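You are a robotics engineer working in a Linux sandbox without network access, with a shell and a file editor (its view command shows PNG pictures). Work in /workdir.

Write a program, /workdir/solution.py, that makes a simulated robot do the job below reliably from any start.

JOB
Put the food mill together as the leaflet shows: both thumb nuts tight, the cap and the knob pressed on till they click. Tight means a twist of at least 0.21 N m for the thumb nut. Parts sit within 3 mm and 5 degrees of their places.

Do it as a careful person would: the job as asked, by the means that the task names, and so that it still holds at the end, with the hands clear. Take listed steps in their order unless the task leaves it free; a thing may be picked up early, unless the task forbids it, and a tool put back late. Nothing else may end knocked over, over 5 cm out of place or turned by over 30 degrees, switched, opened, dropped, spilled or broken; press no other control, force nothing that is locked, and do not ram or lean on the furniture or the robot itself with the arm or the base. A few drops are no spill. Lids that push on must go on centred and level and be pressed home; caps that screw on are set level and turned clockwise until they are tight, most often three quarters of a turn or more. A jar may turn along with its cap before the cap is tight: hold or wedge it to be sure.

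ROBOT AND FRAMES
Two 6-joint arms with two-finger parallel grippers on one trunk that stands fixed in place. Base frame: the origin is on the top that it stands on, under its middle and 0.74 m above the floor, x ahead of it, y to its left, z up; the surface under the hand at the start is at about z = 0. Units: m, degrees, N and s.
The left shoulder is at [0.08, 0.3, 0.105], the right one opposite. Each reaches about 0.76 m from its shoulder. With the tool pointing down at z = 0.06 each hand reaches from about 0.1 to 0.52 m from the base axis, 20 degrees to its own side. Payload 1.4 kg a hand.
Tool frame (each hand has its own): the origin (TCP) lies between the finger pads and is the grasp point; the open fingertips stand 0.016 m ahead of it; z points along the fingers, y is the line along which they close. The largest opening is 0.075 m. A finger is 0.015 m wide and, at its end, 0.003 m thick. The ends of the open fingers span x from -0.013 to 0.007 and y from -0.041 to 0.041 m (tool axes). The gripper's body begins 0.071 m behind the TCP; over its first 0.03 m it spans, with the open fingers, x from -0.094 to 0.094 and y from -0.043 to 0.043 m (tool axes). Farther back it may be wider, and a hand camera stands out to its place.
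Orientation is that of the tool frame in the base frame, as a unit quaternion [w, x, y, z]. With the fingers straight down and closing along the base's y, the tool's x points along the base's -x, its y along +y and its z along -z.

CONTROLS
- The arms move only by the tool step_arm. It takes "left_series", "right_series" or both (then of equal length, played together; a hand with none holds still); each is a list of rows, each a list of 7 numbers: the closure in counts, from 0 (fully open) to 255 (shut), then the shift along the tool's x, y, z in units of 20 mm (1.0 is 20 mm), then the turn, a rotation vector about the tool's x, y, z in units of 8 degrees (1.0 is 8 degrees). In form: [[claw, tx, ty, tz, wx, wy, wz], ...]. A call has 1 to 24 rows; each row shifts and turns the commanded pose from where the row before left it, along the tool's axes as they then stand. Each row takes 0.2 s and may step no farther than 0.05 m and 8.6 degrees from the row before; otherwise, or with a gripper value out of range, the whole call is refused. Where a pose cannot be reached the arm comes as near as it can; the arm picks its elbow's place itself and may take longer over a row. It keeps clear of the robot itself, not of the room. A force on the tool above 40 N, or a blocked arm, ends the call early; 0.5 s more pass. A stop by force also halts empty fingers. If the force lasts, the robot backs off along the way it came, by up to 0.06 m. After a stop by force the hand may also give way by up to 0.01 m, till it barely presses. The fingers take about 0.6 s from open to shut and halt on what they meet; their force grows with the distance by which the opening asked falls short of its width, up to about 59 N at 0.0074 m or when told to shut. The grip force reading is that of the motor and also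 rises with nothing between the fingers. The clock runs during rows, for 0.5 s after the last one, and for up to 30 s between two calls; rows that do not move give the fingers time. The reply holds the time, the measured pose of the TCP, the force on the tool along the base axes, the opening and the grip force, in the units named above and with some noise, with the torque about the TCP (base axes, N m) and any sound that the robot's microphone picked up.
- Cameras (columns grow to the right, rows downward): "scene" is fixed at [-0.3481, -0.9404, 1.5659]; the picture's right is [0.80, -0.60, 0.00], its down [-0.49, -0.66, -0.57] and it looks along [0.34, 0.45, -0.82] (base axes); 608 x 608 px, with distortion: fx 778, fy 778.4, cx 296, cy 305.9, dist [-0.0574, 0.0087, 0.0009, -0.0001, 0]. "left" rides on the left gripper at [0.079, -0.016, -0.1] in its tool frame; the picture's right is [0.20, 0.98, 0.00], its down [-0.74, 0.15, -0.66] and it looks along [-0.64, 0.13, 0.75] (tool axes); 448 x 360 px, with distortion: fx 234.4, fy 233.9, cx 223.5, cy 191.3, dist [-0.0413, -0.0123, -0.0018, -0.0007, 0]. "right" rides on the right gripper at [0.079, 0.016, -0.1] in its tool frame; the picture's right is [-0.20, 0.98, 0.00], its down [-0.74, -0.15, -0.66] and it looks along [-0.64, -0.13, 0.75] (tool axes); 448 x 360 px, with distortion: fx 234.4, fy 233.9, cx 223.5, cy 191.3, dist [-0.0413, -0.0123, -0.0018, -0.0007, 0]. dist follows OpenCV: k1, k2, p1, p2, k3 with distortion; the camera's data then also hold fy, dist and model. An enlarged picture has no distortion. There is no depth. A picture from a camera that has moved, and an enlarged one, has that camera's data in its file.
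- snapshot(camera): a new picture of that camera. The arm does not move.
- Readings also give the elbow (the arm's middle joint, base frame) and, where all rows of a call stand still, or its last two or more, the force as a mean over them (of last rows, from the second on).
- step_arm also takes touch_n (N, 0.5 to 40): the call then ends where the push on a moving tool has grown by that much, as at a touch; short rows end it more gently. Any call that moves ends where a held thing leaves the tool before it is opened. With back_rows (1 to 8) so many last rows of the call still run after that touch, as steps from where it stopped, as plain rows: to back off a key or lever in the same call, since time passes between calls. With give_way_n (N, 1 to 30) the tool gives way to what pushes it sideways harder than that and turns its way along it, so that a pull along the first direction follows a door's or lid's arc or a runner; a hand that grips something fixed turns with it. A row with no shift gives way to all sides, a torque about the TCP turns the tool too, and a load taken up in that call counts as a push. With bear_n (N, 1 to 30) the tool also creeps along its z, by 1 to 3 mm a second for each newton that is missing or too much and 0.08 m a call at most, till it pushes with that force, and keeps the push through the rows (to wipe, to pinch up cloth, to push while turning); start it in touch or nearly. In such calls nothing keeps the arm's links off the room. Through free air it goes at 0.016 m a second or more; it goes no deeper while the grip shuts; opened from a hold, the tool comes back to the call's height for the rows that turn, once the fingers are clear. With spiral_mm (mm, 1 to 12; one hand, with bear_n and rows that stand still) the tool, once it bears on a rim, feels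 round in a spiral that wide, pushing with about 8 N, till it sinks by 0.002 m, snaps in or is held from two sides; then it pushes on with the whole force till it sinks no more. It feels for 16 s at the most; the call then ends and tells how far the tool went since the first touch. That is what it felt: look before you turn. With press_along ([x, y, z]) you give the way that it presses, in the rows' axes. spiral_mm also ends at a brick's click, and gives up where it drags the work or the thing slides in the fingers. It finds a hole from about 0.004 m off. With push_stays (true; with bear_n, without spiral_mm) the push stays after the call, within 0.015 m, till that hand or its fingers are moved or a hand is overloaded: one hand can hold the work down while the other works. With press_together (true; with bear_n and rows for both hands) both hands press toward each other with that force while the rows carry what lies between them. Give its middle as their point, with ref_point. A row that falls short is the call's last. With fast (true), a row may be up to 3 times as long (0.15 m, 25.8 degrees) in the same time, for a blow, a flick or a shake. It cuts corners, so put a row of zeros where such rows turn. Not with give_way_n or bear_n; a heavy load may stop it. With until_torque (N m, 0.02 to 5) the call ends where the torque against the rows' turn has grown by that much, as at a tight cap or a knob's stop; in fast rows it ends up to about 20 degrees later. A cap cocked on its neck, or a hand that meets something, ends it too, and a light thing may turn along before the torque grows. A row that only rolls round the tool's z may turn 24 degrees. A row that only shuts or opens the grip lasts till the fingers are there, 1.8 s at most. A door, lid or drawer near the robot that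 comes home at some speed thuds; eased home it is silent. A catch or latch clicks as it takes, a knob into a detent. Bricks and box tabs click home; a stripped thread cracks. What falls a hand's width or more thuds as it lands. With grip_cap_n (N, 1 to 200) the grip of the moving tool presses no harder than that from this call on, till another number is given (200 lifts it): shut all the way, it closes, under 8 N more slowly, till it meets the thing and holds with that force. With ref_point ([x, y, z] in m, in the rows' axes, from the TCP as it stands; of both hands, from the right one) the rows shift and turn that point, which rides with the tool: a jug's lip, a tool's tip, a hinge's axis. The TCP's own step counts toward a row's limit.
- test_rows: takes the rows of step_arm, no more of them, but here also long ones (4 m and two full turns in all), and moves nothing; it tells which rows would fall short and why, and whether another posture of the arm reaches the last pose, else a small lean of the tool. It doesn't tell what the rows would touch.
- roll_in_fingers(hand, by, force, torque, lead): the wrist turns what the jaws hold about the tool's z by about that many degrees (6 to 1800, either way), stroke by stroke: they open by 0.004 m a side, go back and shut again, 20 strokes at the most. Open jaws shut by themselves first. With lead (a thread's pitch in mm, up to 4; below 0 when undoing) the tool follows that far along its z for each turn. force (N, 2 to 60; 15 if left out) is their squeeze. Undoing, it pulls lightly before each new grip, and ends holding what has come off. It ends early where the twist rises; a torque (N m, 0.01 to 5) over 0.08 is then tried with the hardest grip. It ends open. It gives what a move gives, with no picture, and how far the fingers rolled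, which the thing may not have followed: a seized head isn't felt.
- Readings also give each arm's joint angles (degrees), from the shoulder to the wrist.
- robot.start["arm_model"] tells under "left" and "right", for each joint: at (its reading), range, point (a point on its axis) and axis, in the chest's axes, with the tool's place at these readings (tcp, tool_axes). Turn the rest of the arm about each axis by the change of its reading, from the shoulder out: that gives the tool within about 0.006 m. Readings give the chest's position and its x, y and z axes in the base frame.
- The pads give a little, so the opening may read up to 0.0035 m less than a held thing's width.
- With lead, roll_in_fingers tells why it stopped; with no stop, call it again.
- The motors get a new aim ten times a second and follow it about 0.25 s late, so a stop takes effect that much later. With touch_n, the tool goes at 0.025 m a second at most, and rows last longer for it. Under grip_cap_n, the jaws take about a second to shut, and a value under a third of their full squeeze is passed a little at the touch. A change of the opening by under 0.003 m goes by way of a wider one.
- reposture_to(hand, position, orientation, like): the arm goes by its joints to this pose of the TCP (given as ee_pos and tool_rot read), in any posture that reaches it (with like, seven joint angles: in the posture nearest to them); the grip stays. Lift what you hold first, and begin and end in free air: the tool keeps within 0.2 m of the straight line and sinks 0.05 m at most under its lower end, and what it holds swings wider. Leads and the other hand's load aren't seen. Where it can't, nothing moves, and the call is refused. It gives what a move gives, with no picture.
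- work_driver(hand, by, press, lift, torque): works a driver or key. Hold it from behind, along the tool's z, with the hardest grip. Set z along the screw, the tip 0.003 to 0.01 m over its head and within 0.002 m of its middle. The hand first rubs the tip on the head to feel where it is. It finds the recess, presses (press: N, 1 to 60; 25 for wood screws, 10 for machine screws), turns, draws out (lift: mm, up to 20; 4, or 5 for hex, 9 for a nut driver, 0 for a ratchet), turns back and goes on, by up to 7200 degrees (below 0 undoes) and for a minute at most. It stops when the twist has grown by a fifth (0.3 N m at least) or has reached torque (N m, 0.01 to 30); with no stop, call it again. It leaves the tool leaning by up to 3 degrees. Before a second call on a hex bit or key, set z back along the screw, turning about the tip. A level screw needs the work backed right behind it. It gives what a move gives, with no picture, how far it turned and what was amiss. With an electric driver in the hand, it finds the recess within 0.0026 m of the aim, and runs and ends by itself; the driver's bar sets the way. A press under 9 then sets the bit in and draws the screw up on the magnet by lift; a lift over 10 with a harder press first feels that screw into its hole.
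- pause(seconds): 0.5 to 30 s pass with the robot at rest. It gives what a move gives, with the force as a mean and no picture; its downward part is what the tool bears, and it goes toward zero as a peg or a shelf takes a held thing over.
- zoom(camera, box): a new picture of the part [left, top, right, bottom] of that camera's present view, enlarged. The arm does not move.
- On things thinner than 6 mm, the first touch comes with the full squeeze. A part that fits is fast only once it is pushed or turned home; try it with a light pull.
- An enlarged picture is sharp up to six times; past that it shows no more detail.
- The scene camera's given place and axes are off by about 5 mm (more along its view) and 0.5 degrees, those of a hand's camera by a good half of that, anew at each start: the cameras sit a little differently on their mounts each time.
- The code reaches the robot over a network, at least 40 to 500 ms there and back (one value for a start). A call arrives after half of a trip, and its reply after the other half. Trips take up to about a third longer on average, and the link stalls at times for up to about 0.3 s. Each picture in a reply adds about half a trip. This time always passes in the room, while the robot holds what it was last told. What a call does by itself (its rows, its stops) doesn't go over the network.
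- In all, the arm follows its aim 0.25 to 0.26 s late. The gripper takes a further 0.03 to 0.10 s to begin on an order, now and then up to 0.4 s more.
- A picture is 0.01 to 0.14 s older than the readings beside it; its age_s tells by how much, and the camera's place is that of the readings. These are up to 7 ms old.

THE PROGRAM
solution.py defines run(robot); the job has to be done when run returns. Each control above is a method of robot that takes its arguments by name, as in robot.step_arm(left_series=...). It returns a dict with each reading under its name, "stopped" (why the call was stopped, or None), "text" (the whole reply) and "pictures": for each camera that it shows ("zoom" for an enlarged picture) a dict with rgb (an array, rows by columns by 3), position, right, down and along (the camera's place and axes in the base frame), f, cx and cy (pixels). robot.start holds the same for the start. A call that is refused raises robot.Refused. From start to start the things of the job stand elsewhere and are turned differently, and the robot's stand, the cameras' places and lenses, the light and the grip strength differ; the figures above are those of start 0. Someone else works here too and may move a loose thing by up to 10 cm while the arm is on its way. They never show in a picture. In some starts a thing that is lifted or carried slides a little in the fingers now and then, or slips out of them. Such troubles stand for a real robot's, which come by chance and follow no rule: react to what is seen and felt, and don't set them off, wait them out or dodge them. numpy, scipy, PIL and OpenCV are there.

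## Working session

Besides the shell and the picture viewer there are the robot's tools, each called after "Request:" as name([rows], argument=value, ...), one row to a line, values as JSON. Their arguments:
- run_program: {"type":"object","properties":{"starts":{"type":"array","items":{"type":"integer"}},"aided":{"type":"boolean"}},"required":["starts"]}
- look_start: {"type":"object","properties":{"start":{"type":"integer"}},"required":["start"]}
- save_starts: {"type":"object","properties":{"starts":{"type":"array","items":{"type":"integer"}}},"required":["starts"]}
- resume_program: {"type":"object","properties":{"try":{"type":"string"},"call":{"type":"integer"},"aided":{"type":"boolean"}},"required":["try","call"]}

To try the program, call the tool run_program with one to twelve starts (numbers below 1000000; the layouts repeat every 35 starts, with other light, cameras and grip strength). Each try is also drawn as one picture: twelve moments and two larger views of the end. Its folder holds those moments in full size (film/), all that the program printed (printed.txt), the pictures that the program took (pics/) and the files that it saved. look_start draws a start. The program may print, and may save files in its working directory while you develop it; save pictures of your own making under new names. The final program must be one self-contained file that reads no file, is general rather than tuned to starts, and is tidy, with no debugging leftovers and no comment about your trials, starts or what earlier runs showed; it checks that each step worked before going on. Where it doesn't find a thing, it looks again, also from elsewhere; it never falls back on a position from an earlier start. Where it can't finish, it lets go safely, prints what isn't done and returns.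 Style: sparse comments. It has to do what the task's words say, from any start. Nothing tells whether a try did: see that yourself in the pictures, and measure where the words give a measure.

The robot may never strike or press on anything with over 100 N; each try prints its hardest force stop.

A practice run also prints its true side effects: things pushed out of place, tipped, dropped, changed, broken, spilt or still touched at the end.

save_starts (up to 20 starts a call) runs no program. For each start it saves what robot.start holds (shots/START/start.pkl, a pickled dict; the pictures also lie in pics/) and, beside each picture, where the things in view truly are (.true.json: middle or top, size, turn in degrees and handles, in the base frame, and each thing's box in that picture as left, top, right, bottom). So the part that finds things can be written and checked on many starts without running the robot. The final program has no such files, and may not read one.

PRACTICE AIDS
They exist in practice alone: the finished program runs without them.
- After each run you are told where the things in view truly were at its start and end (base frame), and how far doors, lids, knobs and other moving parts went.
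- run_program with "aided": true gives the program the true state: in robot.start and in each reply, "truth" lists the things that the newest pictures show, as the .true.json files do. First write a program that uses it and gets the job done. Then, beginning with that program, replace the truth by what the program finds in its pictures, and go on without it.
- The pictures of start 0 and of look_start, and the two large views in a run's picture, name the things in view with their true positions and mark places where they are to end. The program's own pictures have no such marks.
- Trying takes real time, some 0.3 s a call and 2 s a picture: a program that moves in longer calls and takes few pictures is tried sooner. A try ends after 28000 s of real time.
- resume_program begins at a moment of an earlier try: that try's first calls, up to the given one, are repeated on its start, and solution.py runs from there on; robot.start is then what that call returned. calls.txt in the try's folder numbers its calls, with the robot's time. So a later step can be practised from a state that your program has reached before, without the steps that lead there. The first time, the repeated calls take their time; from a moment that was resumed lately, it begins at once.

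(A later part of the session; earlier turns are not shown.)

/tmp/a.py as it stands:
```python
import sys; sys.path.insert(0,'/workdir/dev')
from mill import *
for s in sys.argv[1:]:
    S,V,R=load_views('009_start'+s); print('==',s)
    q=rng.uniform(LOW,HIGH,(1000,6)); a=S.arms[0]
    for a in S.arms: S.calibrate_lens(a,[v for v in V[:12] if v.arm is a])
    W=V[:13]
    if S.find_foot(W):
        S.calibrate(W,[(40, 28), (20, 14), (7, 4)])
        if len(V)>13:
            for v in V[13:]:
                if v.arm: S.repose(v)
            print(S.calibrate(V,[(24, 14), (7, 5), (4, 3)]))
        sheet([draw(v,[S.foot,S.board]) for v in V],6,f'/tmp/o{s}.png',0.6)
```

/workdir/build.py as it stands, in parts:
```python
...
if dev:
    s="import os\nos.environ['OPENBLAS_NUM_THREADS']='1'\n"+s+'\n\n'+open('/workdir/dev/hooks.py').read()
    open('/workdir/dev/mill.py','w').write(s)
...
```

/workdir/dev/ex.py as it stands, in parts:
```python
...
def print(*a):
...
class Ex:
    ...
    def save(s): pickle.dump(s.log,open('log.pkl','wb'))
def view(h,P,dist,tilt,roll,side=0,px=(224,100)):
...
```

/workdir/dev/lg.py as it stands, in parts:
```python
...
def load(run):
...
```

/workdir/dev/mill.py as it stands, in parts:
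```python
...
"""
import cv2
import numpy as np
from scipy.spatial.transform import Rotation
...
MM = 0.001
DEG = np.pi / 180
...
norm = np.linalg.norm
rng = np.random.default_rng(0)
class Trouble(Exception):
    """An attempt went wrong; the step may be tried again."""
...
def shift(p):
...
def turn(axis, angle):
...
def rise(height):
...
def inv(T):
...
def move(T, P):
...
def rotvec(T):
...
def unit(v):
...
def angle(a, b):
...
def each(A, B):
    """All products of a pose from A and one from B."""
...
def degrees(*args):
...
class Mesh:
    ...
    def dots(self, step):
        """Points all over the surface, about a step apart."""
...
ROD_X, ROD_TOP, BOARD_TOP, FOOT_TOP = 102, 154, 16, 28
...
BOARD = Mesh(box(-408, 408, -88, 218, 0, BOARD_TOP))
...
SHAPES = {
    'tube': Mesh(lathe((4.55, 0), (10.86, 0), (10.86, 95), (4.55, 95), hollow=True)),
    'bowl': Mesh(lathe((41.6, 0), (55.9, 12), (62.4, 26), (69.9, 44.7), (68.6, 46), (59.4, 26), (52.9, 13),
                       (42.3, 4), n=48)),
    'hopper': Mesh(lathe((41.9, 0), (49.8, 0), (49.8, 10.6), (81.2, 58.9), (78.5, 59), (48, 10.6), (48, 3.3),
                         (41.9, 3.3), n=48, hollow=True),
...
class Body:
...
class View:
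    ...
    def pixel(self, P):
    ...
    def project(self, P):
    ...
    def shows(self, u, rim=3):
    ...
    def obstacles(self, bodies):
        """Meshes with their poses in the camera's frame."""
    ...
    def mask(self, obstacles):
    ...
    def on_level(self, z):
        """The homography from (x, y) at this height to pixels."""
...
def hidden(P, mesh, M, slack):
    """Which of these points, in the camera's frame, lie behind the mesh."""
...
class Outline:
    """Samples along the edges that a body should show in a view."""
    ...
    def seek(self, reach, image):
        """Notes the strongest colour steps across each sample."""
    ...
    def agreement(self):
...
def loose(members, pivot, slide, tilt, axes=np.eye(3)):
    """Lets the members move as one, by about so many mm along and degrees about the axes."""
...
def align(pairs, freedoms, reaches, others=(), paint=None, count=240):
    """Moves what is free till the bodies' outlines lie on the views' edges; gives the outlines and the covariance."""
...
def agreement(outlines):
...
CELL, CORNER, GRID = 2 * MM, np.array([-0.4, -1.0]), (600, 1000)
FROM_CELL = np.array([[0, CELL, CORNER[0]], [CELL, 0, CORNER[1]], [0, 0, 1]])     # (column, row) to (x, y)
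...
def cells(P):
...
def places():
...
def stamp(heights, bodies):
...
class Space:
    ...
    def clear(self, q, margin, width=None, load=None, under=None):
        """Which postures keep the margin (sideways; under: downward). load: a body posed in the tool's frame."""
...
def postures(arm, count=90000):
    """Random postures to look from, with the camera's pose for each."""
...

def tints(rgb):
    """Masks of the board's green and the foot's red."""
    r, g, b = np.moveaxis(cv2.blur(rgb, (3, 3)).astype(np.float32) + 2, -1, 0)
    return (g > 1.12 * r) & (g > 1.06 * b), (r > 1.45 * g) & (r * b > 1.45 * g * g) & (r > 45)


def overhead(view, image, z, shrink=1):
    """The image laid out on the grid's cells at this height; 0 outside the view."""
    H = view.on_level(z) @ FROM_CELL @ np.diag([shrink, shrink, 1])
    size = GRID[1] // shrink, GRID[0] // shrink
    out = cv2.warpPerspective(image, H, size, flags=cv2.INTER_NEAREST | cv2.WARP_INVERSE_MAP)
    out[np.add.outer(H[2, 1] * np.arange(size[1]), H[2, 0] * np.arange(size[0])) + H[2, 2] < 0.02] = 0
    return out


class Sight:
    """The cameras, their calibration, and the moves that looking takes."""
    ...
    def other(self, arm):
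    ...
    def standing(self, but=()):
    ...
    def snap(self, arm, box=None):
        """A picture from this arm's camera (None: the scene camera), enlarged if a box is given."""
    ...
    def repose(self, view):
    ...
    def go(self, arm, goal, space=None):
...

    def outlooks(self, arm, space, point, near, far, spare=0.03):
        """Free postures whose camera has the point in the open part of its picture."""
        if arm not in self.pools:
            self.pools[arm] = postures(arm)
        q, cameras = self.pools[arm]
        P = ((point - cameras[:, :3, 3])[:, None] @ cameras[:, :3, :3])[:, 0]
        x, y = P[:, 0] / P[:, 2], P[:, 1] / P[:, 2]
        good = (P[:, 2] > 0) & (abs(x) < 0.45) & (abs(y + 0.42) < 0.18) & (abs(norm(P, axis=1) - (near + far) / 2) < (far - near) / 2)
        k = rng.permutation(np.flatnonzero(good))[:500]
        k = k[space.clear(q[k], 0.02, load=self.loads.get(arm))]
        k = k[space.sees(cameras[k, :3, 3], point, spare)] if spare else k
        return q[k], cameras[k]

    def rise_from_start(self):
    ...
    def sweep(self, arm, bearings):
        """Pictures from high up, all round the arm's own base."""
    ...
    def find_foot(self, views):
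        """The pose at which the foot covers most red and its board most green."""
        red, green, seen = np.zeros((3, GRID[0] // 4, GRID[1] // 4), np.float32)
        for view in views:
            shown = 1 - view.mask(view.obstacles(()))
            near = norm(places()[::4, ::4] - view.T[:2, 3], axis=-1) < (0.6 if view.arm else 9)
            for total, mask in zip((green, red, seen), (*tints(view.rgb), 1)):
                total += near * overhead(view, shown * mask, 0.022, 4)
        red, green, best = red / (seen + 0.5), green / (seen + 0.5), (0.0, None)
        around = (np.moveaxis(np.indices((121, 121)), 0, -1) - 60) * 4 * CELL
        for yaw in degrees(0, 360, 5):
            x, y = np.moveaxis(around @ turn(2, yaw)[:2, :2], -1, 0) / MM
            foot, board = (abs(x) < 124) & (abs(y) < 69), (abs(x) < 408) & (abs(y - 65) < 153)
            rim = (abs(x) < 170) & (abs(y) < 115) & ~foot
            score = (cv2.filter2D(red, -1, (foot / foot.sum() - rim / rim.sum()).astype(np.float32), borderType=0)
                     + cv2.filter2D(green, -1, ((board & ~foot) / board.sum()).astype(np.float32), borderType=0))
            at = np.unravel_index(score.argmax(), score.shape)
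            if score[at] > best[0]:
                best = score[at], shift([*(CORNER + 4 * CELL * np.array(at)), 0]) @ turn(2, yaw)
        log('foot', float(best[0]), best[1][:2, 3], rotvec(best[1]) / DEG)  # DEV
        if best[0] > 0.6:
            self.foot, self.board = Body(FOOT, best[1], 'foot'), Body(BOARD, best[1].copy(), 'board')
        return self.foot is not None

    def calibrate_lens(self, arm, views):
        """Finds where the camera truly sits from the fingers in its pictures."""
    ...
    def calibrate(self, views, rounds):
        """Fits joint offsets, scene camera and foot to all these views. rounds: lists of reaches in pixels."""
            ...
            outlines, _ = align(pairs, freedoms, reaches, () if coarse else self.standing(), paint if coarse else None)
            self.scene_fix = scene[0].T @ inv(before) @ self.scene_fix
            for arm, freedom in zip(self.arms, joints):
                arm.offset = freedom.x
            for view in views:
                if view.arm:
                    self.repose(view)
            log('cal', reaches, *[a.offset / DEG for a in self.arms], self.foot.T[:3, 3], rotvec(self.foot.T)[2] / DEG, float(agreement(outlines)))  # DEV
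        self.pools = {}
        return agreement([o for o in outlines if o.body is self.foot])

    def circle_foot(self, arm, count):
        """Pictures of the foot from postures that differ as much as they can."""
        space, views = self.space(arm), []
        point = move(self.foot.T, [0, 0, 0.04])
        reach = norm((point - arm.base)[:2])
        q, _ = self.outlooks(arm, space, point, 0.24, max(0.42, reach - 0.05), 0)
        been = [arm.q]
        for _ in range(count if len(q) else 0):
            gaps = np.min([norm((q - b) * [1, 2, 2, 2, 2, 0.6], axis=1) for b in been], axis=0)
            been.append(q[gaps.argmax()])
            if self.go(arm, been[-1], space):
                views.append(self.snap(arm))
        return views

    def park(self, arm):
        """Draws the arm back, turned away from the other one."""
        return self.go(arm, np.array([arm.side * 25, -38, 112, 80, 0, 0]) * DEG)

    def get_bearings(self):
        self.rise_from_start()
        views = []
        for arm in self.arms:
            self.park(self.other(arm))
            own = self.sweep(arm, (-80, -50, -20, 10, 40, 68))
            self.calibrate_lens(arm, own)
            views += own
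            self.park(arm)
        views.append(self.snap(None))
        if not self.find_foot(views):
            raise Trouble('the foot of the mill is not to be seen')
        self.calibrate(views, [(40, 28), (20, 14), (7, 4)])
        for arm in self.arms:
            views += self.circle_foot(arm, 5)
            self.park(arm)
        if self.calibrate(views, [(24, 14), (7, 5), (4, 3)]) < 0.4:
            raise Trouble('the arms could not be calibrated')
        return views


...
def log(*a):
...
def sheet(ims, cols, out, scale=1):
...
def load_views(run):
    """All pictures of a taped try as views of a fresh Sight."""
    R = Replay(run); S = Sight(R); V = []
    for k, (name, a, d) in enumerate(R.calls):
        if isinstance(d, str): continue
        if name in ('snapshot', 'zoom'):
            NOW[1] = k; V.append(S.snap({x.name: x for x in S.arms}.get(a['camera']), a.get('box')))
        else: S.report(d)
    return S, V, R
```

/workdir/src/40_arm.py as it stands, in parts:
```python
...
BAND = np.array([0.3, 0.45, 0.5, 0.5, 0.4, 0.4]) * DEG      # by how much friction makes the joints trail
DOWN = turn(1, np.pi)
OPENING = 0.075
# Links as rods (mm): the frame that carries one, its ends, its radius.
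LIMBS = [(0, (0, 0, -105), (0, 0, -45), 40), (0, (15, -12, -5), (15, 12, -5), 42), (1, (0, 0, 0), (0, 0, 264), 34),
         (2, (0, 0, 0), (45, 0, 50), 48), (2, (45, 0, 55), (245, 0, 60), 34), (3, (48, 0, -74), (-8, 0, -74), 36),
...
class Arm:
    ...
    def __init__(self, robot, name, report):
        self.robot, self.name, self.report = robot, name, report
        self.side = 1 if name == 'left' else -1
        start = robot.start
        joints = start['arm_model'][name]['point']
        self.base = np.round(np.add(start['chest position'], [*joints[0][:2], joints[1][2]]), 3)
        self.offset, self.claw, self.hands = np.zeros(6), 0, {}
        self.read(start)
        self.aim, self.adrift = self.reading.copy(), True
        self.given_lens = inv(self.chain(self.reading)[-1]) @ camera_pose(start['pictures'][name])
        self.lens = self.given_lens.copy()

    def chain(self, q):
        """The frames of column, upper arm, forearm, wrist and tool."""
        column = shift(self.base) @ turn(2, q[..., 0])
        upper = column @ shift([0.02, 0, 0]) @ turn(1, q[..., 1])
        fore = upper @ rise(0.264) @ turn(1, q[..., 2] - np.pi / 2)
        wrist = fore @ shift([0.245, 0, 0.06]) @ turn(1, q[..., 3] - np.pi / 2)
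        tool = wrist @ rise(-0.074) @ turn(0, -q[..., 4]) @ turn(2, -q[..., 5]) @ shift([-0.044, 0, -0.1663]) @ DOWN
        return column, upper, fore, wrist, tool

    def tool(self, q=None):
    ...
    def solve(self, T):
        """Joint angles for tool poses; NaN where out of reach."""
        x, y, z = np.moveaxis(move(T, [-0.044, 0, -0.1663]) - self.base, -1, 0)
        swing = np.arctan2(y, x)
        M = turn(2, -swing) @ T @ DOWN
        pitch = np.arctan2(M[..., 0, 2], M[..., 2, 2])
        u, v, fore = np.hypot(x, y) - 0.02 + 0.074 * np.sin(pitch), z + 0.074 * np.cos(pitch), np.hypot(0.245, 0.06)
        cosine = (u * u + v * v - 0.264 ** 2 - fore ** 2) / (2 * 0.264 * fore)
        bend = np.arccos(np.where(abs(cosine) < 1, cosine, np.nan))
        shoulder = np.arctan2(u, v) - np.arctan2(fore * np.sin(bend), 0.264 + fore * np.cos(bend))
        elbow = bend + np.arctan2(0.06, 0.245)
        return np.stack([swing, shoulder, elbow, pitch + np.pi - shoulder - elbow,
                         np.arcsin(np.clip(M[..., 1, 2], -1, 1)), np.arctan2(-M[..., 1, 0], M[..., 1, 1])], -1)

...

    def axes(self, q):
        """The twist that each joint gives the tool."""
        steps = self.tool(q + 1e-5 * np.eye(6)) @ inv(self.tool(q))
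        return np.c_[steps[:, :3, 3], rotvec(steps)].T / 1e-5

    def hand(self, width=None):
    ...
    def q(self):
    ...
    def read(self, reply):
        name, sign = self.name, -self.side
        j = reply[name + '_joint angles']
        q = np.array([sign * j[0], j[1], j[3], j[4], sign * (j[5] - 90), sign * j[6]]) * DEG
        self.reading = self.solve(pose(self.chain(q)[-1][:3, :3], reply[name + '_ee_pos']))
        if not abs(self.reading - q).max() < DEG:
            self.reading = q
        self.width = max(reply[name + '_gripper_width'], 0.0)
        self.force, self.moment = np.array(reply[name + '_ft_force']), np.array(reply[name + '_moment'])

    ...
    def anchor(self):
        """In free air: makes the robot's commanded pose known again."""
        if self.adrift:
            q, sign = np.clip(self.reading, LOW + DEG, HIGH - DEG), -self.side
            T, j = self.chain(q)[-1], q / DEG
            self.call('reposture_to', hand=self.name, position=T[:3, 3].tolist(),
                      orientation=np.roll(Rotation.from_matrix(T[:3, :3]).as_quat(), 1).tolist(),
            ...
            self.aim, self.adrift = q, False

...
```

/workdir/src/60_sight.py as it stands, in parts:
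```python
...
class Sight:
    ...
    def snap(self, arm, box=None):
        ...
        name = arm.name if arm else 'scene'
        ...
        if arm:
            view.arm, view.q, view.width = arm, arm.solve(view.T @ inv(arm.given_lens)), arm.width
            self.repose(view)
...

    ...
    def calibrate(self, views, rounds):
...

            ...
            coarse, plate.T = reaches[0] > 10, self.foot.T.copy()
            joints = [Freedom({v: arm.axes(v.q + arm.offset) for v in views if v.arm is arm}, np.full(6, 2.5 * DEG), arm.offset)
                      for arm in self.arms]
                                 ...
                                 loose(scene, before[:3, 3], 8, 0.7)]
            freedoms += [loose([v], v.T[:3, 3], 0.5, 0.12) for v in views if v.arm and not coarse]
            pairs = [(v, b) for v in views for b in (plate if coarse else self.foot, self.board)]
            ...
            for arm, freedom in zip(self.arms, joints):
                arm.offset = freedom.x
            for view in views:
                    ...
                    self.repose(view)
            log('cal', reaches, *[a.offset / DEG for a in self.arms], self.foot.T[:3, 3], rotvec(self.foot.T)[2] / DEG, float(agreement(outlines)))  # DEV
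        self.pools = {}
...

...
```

```bash
cd /workdir && python3 - <<'E'
s=open('src/40_arm.py').read()
s=s.replace("""DOWN = turn(1, np.pi)
""","""DOWN = turn(1, np.pi)
ZEROED = np.array([0, 25, 76, 79, 0, 0]) * DEG              # the posture in which the read position is about right
DOUBT = np.r_[np.array([0.7, 0.9, 1.1, 2, 2, 2.7]) * DEG, [3.5 * MM] * 3]
""")
s=s.replace("""        self.offset, self.claw, self.hands = np.zeros(6), 0, {}
""","""        self.errors, self.offset, self.drift = np.zeros(9), np.zeros(6), np.zeros(3)
        self.claw, self.hands = 0, {}
""")
s=s.replace("column = shift(self.base) @ turn(2, q[..., 0])","column = shift(self.base + self.drift) @ turn(2, q[..., 0])")
s=s.replace("move(T, [-0.044, 0, -0.1663]) - self.base, -1, 0)","move(T, [-0.044, 0, -0.1663]) - self.base - self.drift, -1, 0)")
s=s.replace('''    def axes(self, q):
        """The twist that each joint gives the tool."""
        steps = self.tool(q + 1e-5 * np.eye(6)) @ inv(self.tool(q))
        return np.c_[steps[:, :3, 3], rotvec(steps)].T / 1e-5
''','''    def sway(self, q):
        """The twist that each of the arm's errors gives the tool."""
        nudges = 1e-5 * np.eye(6)
        steps = self.tool(q + nudges) @ inv(self.tool(q))
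        back = (self.tool(ZEROED + nudges) - self.tool(ZEROED))[:, :3, 3]
        return np.c_[np.c_[steps[:, :3, 3] - back, rotvec(steps)].T / 1e-5, np.eye(6, 3)]

    def correct(self, errors):
        """errors: the joints' offsets, and the tool's shift in the zeroed posture."""
        self.errors, self.offset = errors, errors[:6]
        self.drift = errors[6:] - (self.tool(ZEROED + self.offset) - self.tool(ZEROED))[:3, 3]
''')
s=s.replace("reply[name + '_ee_pos']))","reply[name + '_ee_pos'] + self.drift))")
s=s.replace("position=T[:3, 3].tolist(),","position=(T[:3, 3] - self.drift).tolist(),")
open('src/40_arm.py','w').write(s)
s=open('src/60_sight.py').read()
s=s.replace("arm.solve(view.T @ inv(arm.given_lens))","arm.solve(shift(arm.drift) @ view.T @ inv(arm.given_lens))")
s=s.replace("""{v: arm.axes(v.q + arm.offset) for v in views if v.arm is arm}, np.full(6, 2.5 * DEG), arm.offset)""","""{v: arm.sway(v.q + arm.offset) for v in views if v.arm is arm}, DOUBT, arm.errors)""")
s=s.replace("arm.offset = freedom.x","arm.correct(freedom.x)")
s=s.replace("*[a.offset / DEG for a in self.arms]","*[np.round(a.errors / np.repeat([DEG, MM], [6, 3]), 1) for a in self.arms]")
s=s.replace("loose([v], v.T[:3, 3], 0.5, 0.12)","loose([v], v.T[:3, 3], 0.7, 0.2)")
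open('src/60_sight.py','w').write(s)
E
python3 build.py lib; python3 /tmp/a.py 7 8 13 15 19 2>&1 | grep -v "cal (20\|cal (24\|cal (7, 5\|lens"; cat tab.py; python3 -c "
import json;d=json.load(open('/workdir/shots/7/pics/000_scene.true.json')) if __import__('os').path.exists('/workdir/shots/7/pics/000_scene.true.json') else None; print(str(d)[:900])"; ls shots/7 shots/7/*
```

```text
1052 lines
== 7
foot 1.068 [ 0.256 -0.24 ] [ -0.  -0. -90.]
cal (40, 28) [-0.4  0.3 -0.4 -1.4  0.6 -1.3  0.8  0.9  2.5] [ 0.4  0.2  0.2  4.4  2.8 -0.3 -0.8 -0.5  1.9] [ 0.257 -0.263 -0.   ] -90.024 0.419
cal (7, 4) [-0.1  0.5  0.1 -2.2  0.5 -0.9  0.9  1.5 -1.5] [ 0.3  0.   0.7  4.1  2.3 -0.5 -0.8 -1.3  0.7] [ 0.258 -0.261 -0.   ] -89.881 0.603
cal (4, 3) [ 0.   0.1  0.8 -2.4  0.6 -0.4 -0.4  2.2 -1.9] [ 0.2  0.7 -1.3  5.3  2.5 -0.5 -0.  -2.  -1.2] [ 0.257 -0.263 -0.   ] -90.107 0.664
0.7362727377923439
== 8
foot 1.194 [ 0.264 -0.272] [ -0.  -0. -90.]
cal (40, 28) [-0.7  1.1  0.4 -0.  -0.3 -2.1 -0.5  3.7 -0.3] [ 0.   0.1  0.1  2.3 -0.5  2.1  0.7 -4.   3.7] [ 0.257 -0.267 -0.   ] -90.003 0.423
cal (7, 4) [-0.5  1.3  0.7 -0.3 -0.4 -1.8 -0.1  1.8 -1.2] [ 0.3  0.2 -0.   2.1 -0.3  2.4  0.  -1.4 -0.2] [ 0.258 -0.266 -0.   ] -90.122 0.592
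cal (4, 3) [ 0.2  1.   1.3 -0.2  0.5 -0.5 -0.5  3.6 -2.2] [-0.3  0.5 -0.9  2.6 -0.4  1.9  0.5 -3.9 -0.6] [ 0.258 -0.266  0.   ] -90.388 0.579
0.6399693407731488
== 13
foot 1.167 [0.264 0.   ] [ -0.  -0. -90.]
cal (40, 28) [ 0.6  0.1  0.4 -2.   1.5  3.7  2.1  1.1 -6.1] [ 0.   0.3  0.4  2.2 -1.2 -2.3 -2.  -0.6 -0. ] [ 0.253 -0.014  0.   ] -89.957 0.493
cal (7, 4) [ 0.7  0.1  0.5 -2.3  1.   3.7  1.6 -1.7 -7.7] [ 0.1  0.1  0.5  2.  -0.7 -2.3 -1.7  1.3 -0.3] [ 0.255 -0.014  0.   ] -90.032 0.678
cal (4, 3) [ 0.1  0.5  0.3 -1.9  0.4  3.  -0.1 -1.2 -7.6] [-0.4  0.6 -0.2  2.5 -1.2 -2.8 -0.2  1.3 -1.4] [ 0.255 -0.012  0.001] -89.883 0.596
0.6229996421997248
== 15
foot 1.220 [ 0.256 -0.264] [ -0.  -0. -90.]
cal (40, 28) [-0.4  1.6  0.3 -1.   0.8 -5.5 -0.6  1.6  0.4] [-0.1  0.4  0.2  1.8  0.  -0.3  0.5 -1.7  3.3] [ 0.256 -0.263 -0.   ] -90.185 0.499
cal (7, 4) [ 0.   0.9  0.4 -0.7  1.1 -4.9  0.7 -0.1 -0.8] [ 0.2 -0.1  1.1  1.1 -0.  -0.4 -0.3 -0.2  2.7] [ 0.258 -0.262 -0.   ] -89.941 0.624
cal (4, 3) [ 0.3  0.   1.1 -0.3  1.5 -3.9 -0.4 -0.3 -1.8] [-0.   0.3 -0.9  2.2  0.3 -0.   0.5 -0.1  0.8] [ 0.257 -0.262 -0.   ] -90.605 0.623
0.6924706294302571
== 19
foot 1.147 [ 0.264 -0.264] [ -0.  -0. -95.]
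cal (40, 28) [-0.8  1.7  0.3 -1.4 -2.3  2.3 -4.3  3.6 -5.2] [-0.8 -0.6  0.1  1.8 -1.7  1.9  4.1 -3.   7.8] [ 0.263 -0.265 -0.   ] -90.957 0.371
cal (7, 4) [-0.4  1.9  0.7 -1.8 -2.   3.7 -2.1  2.1 -4.9] [-0.3 -0.2  0.2  1.5 -1.5  2.   2.2 -2.3  2.5] [ 0.261 -0.266 -0.   ] -90.677 0.550
cal (4, 3) [-0.3  0.4  0.7 -0.6 -2.   5.7 -1.   1.9 -1.4] [-0.3  0.3 -0.8  1.9 -1.6  1.5  0.5 -1.8  1. ] [ 0.258 -0.265 -0.   ] -90.205 0.618
0.6754756338315778
import json,pickle,glob,numpy as np,sys
names=['catch bowl','spacer tube','mill hopper','sieve disc','mill paddle','thrust bush','mill bridge','mill crank','thumb nut','spindle cap','crank knob']
S={}
for s in sorted(int(p.split('/')[1]) for p in glob.glob('shots/*')):
    T=[]
    for c in ('scene','left','right'):
        for t in json.load(open(f'shots/{s}/pics/000_{c}.true.json'))['things']:
            if not any(t['name']==u['name'] and t.get('centre')==u.get('centre') for u in T): T.append(t)
    S[s]=T
if __name__=='__main__':
  for n in names:
    print(n)
    for s,T in S.items():
        print('  ',s,' | '.join(f"{t['centre']} yaw {t.get('yaw')} tilt {t.get('tilt')} ft {t.get('foot_top_z')}" for t in T if t['name']==n))
  print({t['name'] for T in S.values() for t in T})
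  for s in S:
    st=pickle.load(open(f'shots/{s}/start.pkl','rb'))
    p=st['pictures']['scene']
    print(s,np.round(p['position'],2),np.round(p['along'],2),round(p['f']),p['rgb'].shape,st['pictures']['left']['f'],st['pictures']['left']['rgb'].shape,st['left_ee_pos'],st['right_ee_pos'],st['chest position'])
{'time_s': 0.0, 'things': [{'name': 'catch bowl', 'centre': [0.402, -0.508, 0.039], 'size': [0.14, 0.14, 0.046], 'yaw': -90.0, 'tilt': 0, 'foot_top_z': [0.016, 0.062], 'box': [219, 191, 285, 235]}, {'name': 'spacer tube', 'centre': [0.272, -0.447, 0.064], 'size': [0.022, 0.021, 0.095], 'yaw': -90.0, 'tilt': 0, 'foot_top_z': [0.016, 0.111], 'box': [301, 203, 312, 250]}, {'name': 'spacer tube', 'centre': [0.207, -0.447, 0.064], 'size': [0.022, 0.021, 0.095], 'yaw': -90.0, 'tilt': 0, 'foot_top_z': [0.016, 0.111], 'box': [332, 207, 345, 253]}, {'name': 'mill hopper', 'centre': [0.38, 0.023, 0.046], 'size': [0.234, 0.164, 0.059], 'yaw': -90.0, 'tilt': 0, 'foot_top_z': [0.016, 0.075], 'box': [117, 395, 177, 442]}, {'name': 'sieve disc', 'centre': [0.205, -0.049, 0.028], 'size': [0.094, 0.094, 0.023], 'yaw': 35.0, 'tilt': 0, 'foot_top_z': [0.016, 0.039], 'box': [292, 365, 330, 410]}, {'name': '
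shots/7/start.pkl

shots/7:
pics
start.pkl

shots/7/pics:
000_left.json
000_left.png
000_left.true.json
000_right.json
000_right.png
000_right.true.json
000_scene.json
000_scene.png
000_scene.true.json
```

```bash
cd /workdir && cat >> dev/hooks.py <<'E'
KINDS = dict(zip(['catch bowl','spacer tube','mill hopper','sieve disc','mill paddle','thrust bush','mill bridge','mill crank','thumb nut','spindle cap','crank knob'], 'bowl tube hopper sieve paddle bush bridge crank nut cap knob'.split()))
def truth(s):
    import json
    T = []
    for c in ('scene', 'left', 'right'):
        for t in json.load(open(f'/workdir/shots/{s}/pics/000_{c}.true.json'))['things']:
            if t['name'] in KINDS and not any(t['name'] == u['name'] and t['centre'] == u['centre'] for u in T): T.append(dict(t, kind=KINDS[t['name']]))
    return T
def dump(S, name, *extra):
    r = S.robot; S.robot = None; S.pools = {}
    for a in S.arms: a.robot = None
    pickle.dump((S, *extra), open(name, 'wb')); S.robot = r
    for a in S.arms: a.robot = r
E
python3 build.py lib; cat > /tmp/f.py <<'E'
import sys; sys.path.insert(0,'/workdir/dev')
import mill; from mill import *
mill.log=lambda *a:None
for s in (0,1,3,4,7,8,9,12,13,15,18,19):
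    S,V,R=load_views(f'009_start{s}'); V=V if s in (7,8,13,15,18,19) else V[:13]
    for a in S.arms: S.calibrate_lens(a,[v for v in V[:12] if v.arm is a])
    S.find_foot(V[:13]); S.calibrate(V[:13],[(40, 28), (20, 14), (7, 4)])
    for v in V[13:]:
        if v.arm: S.repose(v)
    S.calibrate(V,[(24, 14), (7, 5), (4, 3)]); dump(S,f'/tmp/s{s}.pkl',V); print(s,S.foot.T[:3,3])
E
python3 /tmp/f.py; cat > /tmp/g.py <<'E'
import sys; sys.path.insert(0,'/workdir/dev')
import mill; from mill import *
def chroma(rgb):
    l=np.log(cv2.blur(rgb,(3,3)).astype(np.float32)+6); return np.stack([l[...,0]-l[...,1],l[...,2]-l[...,1],l.mean(-1)],-1)
A={}
for s in (0,1,3,4,7,8,9,12,13,15,18,19):
    S,V=pickle.load(open(f'/tmp/s{s}.pkl','rb')); T=truth(s)
    for a in S.arms+[None]:
        D={}
        for v in V:
            if v.arm is not a: continue
            c=chroma(v.rgb); m=v.mask(v.obstacles(()))
            def samp(P):
                u=v.project(P); k=v.shows(u)&(move(inv(v.T),P)[:,2]>.05)&((norm(P-v.T[:3,3],axis=1)<.45)|(a is None)); u=np.round(u[k]).astype(int); return c[u[:,1],u[:,0]][m[u[:,1],u[:,0]]==0]
            D.setdefault('wood',[]).append(samp(move(S.board.T,rng.uniform([-.4,-.15,0],[.4,-.1,0],(300,3)))))
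            D.setdefault('green',[]).append(samp(move(S.board.T,rng.uniform([-.4,-.08,.016],[.4,.21,.016],(300,3)))))
            for t in T: D.setdefault(t['kind'],[]).append(samp(t['centre']+rng.normal(0,.003,(20,3))))
        D={k:np.vstack(x) for k,x in D.items()}; w,g=np.median(D['wood'],0),np.median(D['green'],0)
        print(s,a.name[0] if a else 's',w,g,w-g)
        if a:
            for k,x in D.items(): A.setdefault(k,[]).append(x-(w+g)/2)
for k,x in A.items(): x=np.vstack(x); print(k.ljust(7),len(x),*np.percentile(x,[15,50,85],axis=0).T)
E
python3 /tmp/g.py
```

```text
1065 lines
0 [ 0.259 -0.063 -0.001]
1 [ 0.257  0.037 -0.001]
3 [ 0.256 -0.266 -0.001]
4 [ 0.258 -0.267  0.   ]
7 [ 0.257 -0.263 -0.   ]
8 [ 0.258 -0.266  0.   ]
9 [ 0.256 -0.264  0.   ]
12 [ 0.257 -0.064 -0.001]
13 [ 0.255 -0.012  0.001]
15 [ 0.257 -0.262 -0.   ]
18 [ 0.256 -0.062 -0.001]
19 [ 0.258 -0.265 -0.   ]
0 l [ 0.275 -0.278  4.718] [-0.232 -0.25   4.607] [ 0.507 -0.028  0.111]
0 r [ 0.286 -0.274  4.744] [-0.084 -0.248  4.632] [ 0.37  -0.026  0.112]
0 s [ 0.269 -0.252  4.796] [-0.169 -0.249  4.685] [ 0.438 -0.003  0.111]
1 l [ 0.238 -0.255  4.712] [-0.262 -0.216  4.683] [ 0.499 -0.04   0.029]
1 r [ 0.244 -0.225  4.739] [-0.202 -0.229  4.535] [0.446 0.003 0.204]
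1 s [ 0.22  -0.233  4.769] [-0.022 -0.187  4.65 ] [ 0.242 -0.045  0.12 ]
3 l [ 0.218 -0.272  4.513] [-0.328 -0.261  4.508] [ 0.547 -0.01   0.006]
3 r [ 0.206 -0.246  4.488] [-0.318 -0.24   4.381] [ 0.525 -0.006  0.107]
3 s [ 0.217 -0.24   4.54 ] [-0.103 -0.245  4.353] [0.319 0.005 0.187]
4 l [ 0.209 -0.235  4.674] [-0.333 -0.21   4.559] [ 0.542 -0.025  0.115]
4 r [ 0.223 -0.265  4.624] [-0.268 -0.247  4.539] [ 0.491 -0.018  0.085]
4 s [ 0.225 -0.24   4.703] [-0.168 -0.23   4.599] [ 0.393 -0.01   0.104]
7 l [ 0.256 -0.28   4.845] [-0.005 -0.177  4.637] [ 0.261 -0.103  0.207]
7 r [ 0.255 -0.27   4.702] [-0.201 -0.265  4.644] [ 0.456 -0.006  0.058]
7 s [ 0.271 -0.305  4.616] [ 0.028 -0.213  4.583] [ 0.243 -0.092  0.033]
8 l [ 0.227 -0.215  4.763] [-0.261 -0.195  4.513] [ 0.487 -0.019  0.25 ]
8 r [ 0.215 -0.208  4.604] [-0.02  -0.171  4.548] [ 0.235 -0.036  0.057]
8 s [ 0.174 -0.17   4.641] [-0.245 -0.152  4.493] [ 0.419 -0.018  0.148]
9 l [ 0.274 -0.286  4.73 ] [-0.28  -0.269  4.704] [ 0.555 -0.017  0.026]
9 r [ 0.246 -0.249  4.717] [-0.269 -0.242  4.586] [ 0.514 -0.006  0.131]
9 s [ 0.277 -0.293  4.529] [-0.27  -0.255  4.456] [ 0.547 -0.038  0.074]
12 l [ 0.31  -0.314  4.623] [-0.165 -0.269  4.473] [ 0.475 -0.044  0.15 ]
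12 r [ 0.285 -0.288  4.57 ] [-0.158 -0.255  4.401] [ 0.443 -0.033  0.168]
12 s [ 0.319 -0.322  4.584] [-0.119 -0.273  4.53 ] [ 0.439 -0.049  0.055]
13 l [ 0.266 -0.264  4.63 ] [-0.182 -0.234  4.485] [ 0.448 -0.03   0.145]
13 r [ 0.274 -0.28   4.583] [-0.092 -0.247  4.448] [ 0.366 -0.033  0.136]
13 s [ 0.25  -0.272  4.704] [-0.232 -0.255  4.608] [ 0.482 -0.018  0.096]
15 l [ 0.218 -0.226  4.544] [-0.263 -0.204  4.49 ] [ 0.481 -0.022  0.055]
15 r [ 0.176 -0.19   4.566] [-0.246 -0.17   4.549] [ 0.422 -0.02   0.017]
15 s [ 0.205 -0.184  4.727] [-0.245 -0.188  4.628] [0.451 0.004 0.1  ]
18 l [ 0.253 -0.296  4.622] [-0.228 -0.292  4.624] [ 0.481 -0.004 -0.002]
18 r [ 0.223 -0.288  4.534] [ 0.    -0.264  4.505] [ 0.223 -0.024  0.029]
18 s [ 0.234 -0.308  4.622] [-0.194 -0.257  4.617] [ 0.428 -0.051  0.006]
19 l [ 0.182 -0.174  4.718] [-0.291 -0.246  4.621] [0.473 0.072 0.097]
19 r [ 0.352 -0.31   4.516] [-0.013 -0.282  4.486] [ 0.365 -0.028  0.031]
19 s [ 0.207 -0.192  4.635] [-0.251 -0.206  4.479] [0.458 0.013 0.156]
wood    10440 [0.11  0.209 0.262] [-0.055 -0.012  0.044] [-0.131  0.048  0.173]
green   13494 [-0.338 -0.239  0.84 ] [-0.03   0.009  0.189] [-0.355 -0.04   0.142]
bowl    657 [-0.082 -0.011  0.035] [0.163 0.174 0.187] [0.746 0.819 0.874]
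tube    1547 [-0.14   0.02   0.107] [-0.016  0.067  0.119] [-1.561 -1.362 -1.199]
hopper  765 [-0.3   -0.225 -0.051] [-0.011  0.036  0.122] [-0.494 -0.335 -0.134]
sieve   1192 [-0.038  0.025  0.055] [0.163 0.187 0.211] [-0.094  0.096  0.578]
paddle  592 [0.036 0.173 0.253] [-0.091 -0.035  0.116] [-0.679 -0.461 -0.173]
bush    426 [-0.02   0.023  0.103] [0.066 0.108 0.15 ] [-0.174  0.205  0.596]
bridge  1044 [0.559 0.89  1.26 ] [0.009 0.1   0.149] [-1.284 -0.563 -0.168]
crank   313 [-0.08  -0.018  0.019] [0.156 0.176 0.189] [0.064 0.148 0.315]
nut     904 [-0.049  0.005  0.052] [0.145 0.217 0.238] [-1.175 -0.519 -0.189]
cap     346 [0.757 1.012 1.18 ] [-0.057  0.085  0.157] [-0.851 -0.323 -0.042]
knob    525 [0.163 0.269 0.341] [-0.349 -0.292 -0.176] [-0.46  -0.171  0.268]
```

```bash
cd /workdir && python3 - <<'E'
s=open('src/10_geo.py').read()
s=s.replace("import cv2\n","import copy\n\nimport cv2\n")
open('src/10_geo.py','w').write(s)
s=open('src/60_sight.py').read()
i=s.index("    def circle_foot"); j=s.index("    def park")
s=s[:i]+s[j:]
i=s.index("    def get_bearings")
s=s[:i].rstrip()+"\n"
s=s.replace('''def tints(rgb):
    """Masks of the board's green and the foot's red."""''','''def rig_colours(rgb):
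    """Masks of the board's green and the foot's red."""''').replace("tints(view.rgb)","rig_colours(view.rgb)")
s=s.replace('''    out[np.add.outer(H[2, 1] * np.arange(size[1]), H[2, 0] * np.arange(size[0])) + H[2, 2] < 0.02] = 0
    return out
''','''    rows, columns = np.arange(size[1], dtype=np.float32), np.arange(size[0], dtype=np.float32)
    depth = np.add.outer(np.float32(H[2, 1]) * rows + np.float32(H[2, 2]), np.float32(H[2, 0]) * columns)
    return out * ((depth > 0.02) & (depth < (0.5 if view.arm else 9)))
''')
s=s.replace('''            near = norm(places()[::4, ::4] - view.T[:2, 3], axis=-1) < (0.6 if view.arm else 9)
''','').replace("total += near * overhead","total += overhead")
s=s.replace('''        """Draws the arm back, turned away from the other one."""''','''        """Draws the arm back, turned away from the other one."""''')
open('src/60_sight.py','w').write(s)
E
cat > src/70_survey.py <<'E'


# ---------------------------------------------------------------- finding the parts

SHOWN, GROUND, FOREIGN, DARK, PALE, RED, TAN = 1 << np.arange(7, dtype=np.uint8)


def leaning(*tilts):
    return np.vstack([turn(2, degrees(0, 360, 45 if t % 180 else 360)) @ turn(1, t * DEG) for t in tilts])


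# Per kind: its tint and, for each way to lie, the blot that it makes (height, half length, radius in mm) and its attitudes.
LOOKS = {
    'bowl': (PALE, [(38, 0, 60, leaning(0))]),
    'bridge': (RED, [(15, 104, 12, turn(0, degrees(0, 91, 90)))]),
    'hopper': (FOREIGN, [(52, 0, 72, leaning(0))]),
    'sieve': (PALE, [(4, 0, 44, leaning(0, 14, 152))]),
    'paddle': (DARK, [(10, 0, 34, leaning(0, 22, 62))]),
    'tube': (DARK, [(60, 0, 10, leaning(0)), (11, 38, 10, leaning(90)[:1])]),
    'crank': (PALE, [(18, 30, 11, each(turn(2, degrees(0, 181, 180)), turn(0, degrees(-90, 91, 90))))]),
    'knob': (TAN, [(20, 0, 12, leaning(0, 79))]),
    'bush': (PALE, [(13, 0, 11, leaning(0, 90))]),
    'nut': (DARK, [(10, 0, 12, leaning(0, 180, 35, 90))]),
    'cap': (RED, [(9, 0, 10, leaning(0, 180, 90))]),
}
COUNTS = {kind: 2 if kind in ('tube', 'nut') else 1 for kind in LOOKS}


def hues(rgb):
    """Red over green, blue over green and brightness, as logarithms."""
    r, g, b = np.moveaxis(np.log(cv2.blur(rgb, (3, 3)).astype(np.float32) + 6), -1, 0)
    return np.dstack([r - g, b - g, (r + g + b) / 3])


def grow(mask, by):
    size = np.ones((2 * abs(by) + 1,) * 2, np.uint8)
    return (cv2.dilate if by > 0 else cv2.erode)(np.uint8(mask), size) > 0


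def facing(view, point):
    """How well a view shows this point: its pixels per mm there, 0 if hidden."""
    P = move(inv(view.T), point)
    u = view.pixel(P)
    if P[2] < 0.03 or not view.shows(u, 6) or not view.flags[int(u[1]), int(u[0])] & SHOWN:
        return 0.0
    return view.f * MM / norm(P)


class Survey(Sight):
    """Knows where the parts lie and how high everything else is."""

    def sample_wood(self, views):
        spots = move(self.board.T, rng.uniform([-0.4, -0.15, 0], [0.4, -0.1, 0], (900, 3)))
        found = {}
        for view in views:
            u = view.project(spots)
            x, y = u[view.shows(u)].astype(int).T
            found.setdefault(view.arm, []).append(hues(view.rgb)[y, x][view.mask(view.obstacles(()))[y, x] == 0])
        overall = np.median(np.vstack([c for some in found.values() for c in some]), axis=0)
        self.wood = {arm: np.median(np.vstack(some + [[overall] * 50]), axis=0) for arm, some in found.items()}

    def tint(self, view):
        """Sorts the view's pixels by colour."""
        warm, blue, light = np.moveaxis(hues(view.rgb) - self.wood[view.arm].astype(np.float32), -1, 0)
        board, rim = view.mask([(BOARD, inv(view.T) @ self.board.T)]) > 0, int(view.f / 80) + 1
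        if view.T[2, 3] > 0:
            corners = move(inv(view.T) @ self.board.T, BOARD.points)
            if corners[:, 2].min() < 0.02:
                to_board = np.linalg.inv(view.on_level(BOARD_TOP * MM) @ FROM_CELL)
                board |= cv2.warpPerspective(np.uint8(self.floor > 0), to_board, tuple(view.size),
                                             flags=cv2.INTER_NEAREST | cv2.WARP_INVERSE_MAP) > 0
        plain = (blue > -0.14) & (blue < 0.1) & (warm < 0.17) & (light > -1.15)
        ground = plain & np.where(warm < -0.3, grow(board, rim), np.where(warm > -0.15, ~grow(board, -rim), False))
        ground |= plain & grow(board, rim) & ~grow(board, -rim)
        shown = ~grow(view.mask(view.obstacles(())), 2) & (view.rgb.max(2) > 0)
        red = warm > 0.35
        view.flags = shown * (SHOWN + GROUND * grow(ground, -1) + FOREIGN * ~ground + RED * red
                              + DARK * (~ground & ~red & (light < -0.45))
                              + PALE * (~ground & ~red & (light > -0.15) & (blue > 0.03))
                              + TAN * ((blue < -0.13) & (warm > -0.12) & ~red & (light > -0.9)))
        return view

    def carve(self, views):
        """Lowers the clutter wherever bare ground was seen through the air."""
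        heights = np.full(GRID, 1.0, np.float32)
        for z in np.array([130, 100, 80, 64, 48, 36, 26, BOARD_TOP, 8, 0]) * MM:
            free = np.any([overhead(view, view.flags & GROUND, z) for view in views if view.arm], axis=0)
            heights[free & (z > self.floor - MM)] = z
        self.clutter = np.minimum(self.clutter, heights)
        self.tidy()

    def tidy(self):
        """Takes what is known out of the clutter. Nothing is taken to rise steeply from open ground."""
        known = np.zeros(GRID, np.float32)
        known = grow(stamp(known, self.standing([self.board])) > 0, 4)
        for arm in self.arms:
            known |= norm(places() - arm.base[:2], axis=-1) < 0.075
        self.clutter[known] = 0
        self.clutter = cv2.morphologyEx(self.clutter, cv2.MORPH_OPEN, np.ones((3, 3)))
        inland = cv2.distanceTransform(np.uint8(self.clutter > self.floor + MM), cv2.DIST_L2, 5) * CELL
        self.clutter = np.minimum(self.clutter, 0.075 + 2 * inland).astype(np.float32)

    def tour(self, arm, spots, most, seen):
        """Pictures that together show the spots from several sides. seen: the cameras that looked before."""
        space = self.space(arm)
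        q, cameras = self.pool(arm)
        k = rng.permutation(len(q))[:2500]
        k = k[space.clear(q[k], 0.02, load=self.loads.get(arm))][:700]
        q, cameras = q[k], np.concatenate([cameras[k], np.reshape(seen, (-1, 4, 4))])
        P = move(inv(cameras), spots)
        x, y, rays = P[..., 0] / P[..., 2], P[..., 1] / P[..., 2], unit(cameras[:, None, :3, 3] - spots)
        worth = ((P[..., 2] > 0.1) & (abs(x) < 0.85) & (abs(y + 0.48) < 0.28) & (rays[..., 2] > 0.5)
                 ) * np.clip((0.46 - norm(P, axis=2)) / 0.16, 0, 1)
        want, chosen = np.ones_like(worth), []

        def spend(k):
            want[:] *= 1 - worth[k] * (0.4 + 0.6 * np.clip(1 - angle(rays, rays[k]) / (35 * DEG), 0, 1))

        for k in range(len(q), len(cameras)):
            spend(k)
        for _ in range(most if len(q) else 0):
            gains = (worth * want).sum(1)[:len(q)]
            if gains.max() < 0.022 * len(spots):
                break
            chosen.append(gains.argmax())
            spend(chosen[-1])
        views = []
        while chosen:
            k = min(chosen, key=lambda k: abs((q[k] - arm.q) * [2, 1, 1, 1, 1, 1]).max())
            chosen.remove(k)
            if self.go(arm, q[k], space):
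                views.append(self.snap(arm))
        return views

    def blots(self, views, tint, height, half, radius, known):
        """Places and bearings at which most views show such a blot, the likeliest first."""
        share = 0
        for floor in (0, BOARD_TOP * MM):
            hits, looks = np.zeros((2, *GRID), np.uint8)
            for view in views:
                flags = overhead(view, view.flags * ~known[view], floor + height * MM)
                hits += flags & tint > 0
                looks += flags & SHOWN
            share = share + hits / (looks + np.float32(0.7)) * (abs(self.floor - floor) < MM)
        step = 1 + (half + radius > 30)
        share = cv2.resize(share, None, fx=1 / step, fy=1 / step, interpolation=cv2.INTER_AREA)
        n = int((half + radius + 24) * MM / (step * CELL))
        around = (np.moveaxis(np.indices((2 * n + 1,) * 2), 0, -1) - n) * step * CELL / MM
        best, bearing = np.full((2, *share.shape), -1, np.float32)
        for yaw in degrees(0, 180, 5 if half else 180):
            x, y = np.moveaxis(around @ turn(2, yaw)[:2, :2], -1, 0)
            gap = np.hypot(np.maximum(abs(x) - half, 0), y) - radius
            inner, outer = gap < 0, (gap > 10) & (gap < 22)
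            score = cv2.filter2D(share, -1, (inner / inner.sum() - outer / outer.sum()).astype(np.float32))
            bearing[score > best] = yaw
            best = np.maximum(best, score)
        peaks = np.argwhere((best == cv2.dilate(best, np.ones((n, n)))) & (best > 0.15))
        return sorted(((float(best[i, j]), CORNER + CELL * (step * np.array([i, j]) + (step - 1) / 2), float(bearing[i, j]))
                       for i, j in peaks), key=lambda blot: -blot[0])

    def set_down(self, mesh, attitude, place):
        """The pose in which the mesh rests on the ground with its middle over this place."""
        T = shift([*place, 0]) @ attitude @ shift(-mesh.middle)
        P = move(T, mesh.dots(4 * MM))
        return rise((self.floor.ravel()[cells(P)] - P[:, 2]).max()) @ T

    def likeness(self, body, views, others):
        """How well the views bear the body out, by its edges and by its tint."""
        scores = []
        for view in views:
            outline = Outline(view, body, others, 120)
            if len(outline) > 8 and outline.share > 0.3:
                outline.seek(3, view.rgb)
                x, y = np.round((outline.u * 3 + outline.u.mean(0)) / 4).astype(int).T
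                share = (view.flags[y, x] & LOOKS[body.kind][0] > 0).mean()
                scores.append(outline.agreement().mean() * min(0.5 + share, 1))
        return np.sum(scores) / (len(scores) + 0.25)

    def fit(self, body, views, others, reaches, spread, tilt, count=100):
        """Fits the body to copies of the views; reaches in mm."""
        views = [copy.copy(view) for view in views]
        freedoms = [loose([body], body.middle, spread, tilt)] + [loose([v], v.T[:3, 3], 0.6, 0.2) for v in views]
        scale = np.median([v.f * MM / norm(v.T[:3, 3] - body.middle) for v in views])
        align([(v, body) for v in views], freedoms, np.maximum(np.multiply(reaches, scale), 3), others, count=count)
        return views

    def recognise(self, kind, poses, views, others):
        """The best fit that starts from one of these poses, and its likeness."""
        mesh = SHAPES[kind]
        point = move(poses[0], mesh.middle)
        ranked, views = sorted(views, key=lambda v: -facing(v, point)), []
        for view in ranked:
            if facing(view, point) and len(views) < 5 and Outline(view, Body(mesh, poses[0]), others, 40).share > 0.55 \
                    and all(angle(view.T[:3, 3] - point, v.T[:3, 3] - point) > 12 * DEG for v in views):
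                views.append(view)
        if not views:
            return None, 0.0
        others = [b for b in others if norm(b.middle - point) < b.mesh.radius + 0.2]

        def attempt(T, reaches, among):
            body = Body(mesh, T, kind)
            flat = abs(T[2, 2]) > 0.9999 and kind not in ('sieve', 'paddle', 'crank', 'bridge')
            tilt = [0.7, 0.7, 15] if flat else [7, 7, 15]
            fitted = self.fit(body, among, others, reaches, [8, 8, 1.5 if flat else 6], tilt)
            if kind in ('hopper', 'paddle'):
                spins = [Body(mesh, body.T @ turn(2, a), kind) for a in degrees(0, 180, 10 if kind == 'hopper' else 30)]
                body = max(spins, key=lambda b: self.likeness(b, fitted, others))
                fitted = self.fit(body, among, others, reaches[1:], 3, tilt)
            return body, self.likeness(body, fitted, others)

        first = sorted((attempt(T, (9, 4), views[:3]) for T in poses), key=lambda tried: -tried[1])
        return max((attempt(body.T, (4, 2.5, 1.2), views) for body, _ in first[:3]), key=lambda tried: tried[1])

    def search(self, kind, views, count=1, near=None, but=()):
        """Finds so many parts of a kind that are not known yet."""
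        tint, ways = LOOKS[kind]
        others, found = self.standing([self.board, *but]), []
        known = {view: grow(view.mask(view.obstacles(others)), 1) for view in views}
        blots = [(*blot, way[3]) for way in ways for blot in self.blots(views, tint, *way[:3], known)]
        blots = [b for b in blots if (near is None or norm(b[1] - near[:2]) < 0.16)
                 and min(norm(b[1] - arm.base[:2]) for arm in self.arms) < 0.7]
        for strength, place, yaw, attitudes in sorted(blots, key=lambda blot: -blot[0])[:count + 3]:
            if len(found) >= count and strength < 0.6 * min(s for _, s, _ in found):
                break
            poses = [self.set_down(SHAPES[kind], turn(2, yaw) @ attitude, place) for attitude in attitudes]
            body, likeness = self.recognise(kind, poses, views, others)
            log('  blot', kind, strength, place, float(likeness))  # DEV
            if likeness > 0.42:
                found.append((likeness + 0.5 * strength, strength, body))
        bodies = []
        for _, _, body in sorted(found, key=lambda f: -f[0]):
            if len(bodies) < count and all(norm(body.middle - b.middle) > 0.018 for b in bodies + others):
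                bodies.append(body)
        return bodies

    def missing(self):
        return [(kind, n - sum(b.kind == kind for b in self.parts)) for kind, n in COUNTS.items()]

    def get_bearings(self):
        """Calibrates the arms and finds the parts."""
        self.rise_from_start()
        views = []
        for arm in self.arms:
            self.park(self.other(arm))
            own = self.sweep(arm, (-80, -50, -20, 10, 40, 68))
            self.calibrate_lens(arm, own)
            views += own
            self.park(arm)
        views.append(self.snap(None))
        if not self.find_foot(views):
            raise Trouble('the foot of the mill is not to be seen')
        self.calibrate(views, [(40, 28), (20, 14), (7, 4)])
        self.sample_wood(views)
        self.carve([self.tint(view) for view in views])
        spots = move(self.board.T, np.mgrid[-0.55:0.56:0.025, -0.17:0.26:0.025, 0.01:0.02].reshape(3, -1).T)
        for arm in self.arms:
            views += self.tour(arm, spots, 11, [view.T for view in views if view.arm])
            self.park(arm)
        if self.calibrate(views, [(16, 10), (7, 5), (4, 3)]) < 0.4:
            raise Trouble('the arms could not be calibrated')
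        return views
E
python3 - <<'E'
s=open('/workdir/src/60_sight.py').read()
s=s.replace('''    def outlooks(self, arm, space, point, near, far, spare=0.03):
        """Free postures whose camera has the point in the open part of its picture."""
        if arm not in self.pools:
            self.pools[arm] = postures(arm)
        q, cameras = self.pools[arm]
''','''    def pool(self, arm):
        if arm not in self.pools:
            self.pools[arm] = postures(arm)
        return self.pools[arm]

    def outlooks(self, arm, space, point, near, far, spare=0.03):
        """Free postures whose camera has the point in the open part of its picture."""
        q, cameras = self.pool(arm)
''')
s=s.replace("""        self.pools = {}
        return agreement""","""        self.pools, self.floor = {}, BOARD_TOP * MM * (stamp(np.zeros(GRID), [self.board]) > 0).astype(np.float32)
        return agreement""")
open('/workdir/src/60_sight.py','w').write(s)
s=open('/workdir/src/70_survey.py').read()
i=s.index("        board, rim = view.mask"); j=s.index("        plain =")
s=s[:i]+'''        from_cell = view.on_level(BOARD_TOP * MM) @ FROM_CELL
        board = cv2.warpPerspective(np.uint8(self.floor > 0), from_cell, tuple(view.size), flags=cv2.INTER_NEAREST)
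        board, rim = board | view.mask([(BOARD, inv(view.T) @ self.board.T)]), int(view.f / 80) + 1
'''+s[j:]
open('/workdir/src/70_survey.py','w').write(s)
s=open('/workdir/dev/hooks.py').read()
s=s.replace("S = Sight(R)","S = Survey(R)")
s+='''def heights_picture(S):
    h = stamp(S.clutter, S.standing()); im = cv2.applyColorMap(np.uint8(np.clip(np.sqrt(h / 0.2), 0, 1) * 255), cv2.COLORMAP_TURBO)[..., ::-1]
    return np.ascontiguousarray(im[160:560, 50:950][::-1, ::-1])
def flags_picture(v):
    im = v.rgb // 3
    for f, c in ((FOREIGN, (90, 90, 160)), (GROUND, (0, 90, 0)), (DARK, (0, 0, 0)), (PALE, (255, 255, 255)), (RED, (255, 0, 0)), (TAN, (255, 200, 0))): im[v.flags & f > 0] = c
    return im
'''
open('/workdir/dev/hooks.py','w').write(s)
E
python3 build.py lib; python3 /tmp/f.py >/dev/null; cat > /tmp/g.py <<'E'
import sys; sys.path.insert(0,'/workdir/dev')
import mill; from mill import *
s=int(sys.argv[1]); S,V=pickle.load(open(f'/tmp/s{s}.pkl','rb'))
S.sample_wood(V); t=time.time(); S.carve([S.tint(v) for v in V]); print(time.time()-t)
sheet([f(V[k]) for k in (3,4,7,8,9,10) for f in (lambda v:v.rgb,flags_picture)],4,'/tmp/o.png',0.75)
Image.fromarray(heights_picture(S)).save('/tmp/h.png')
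E
python3 /tmp/g.py 8
```

```text
1300 lines
3.0419323444366455
```

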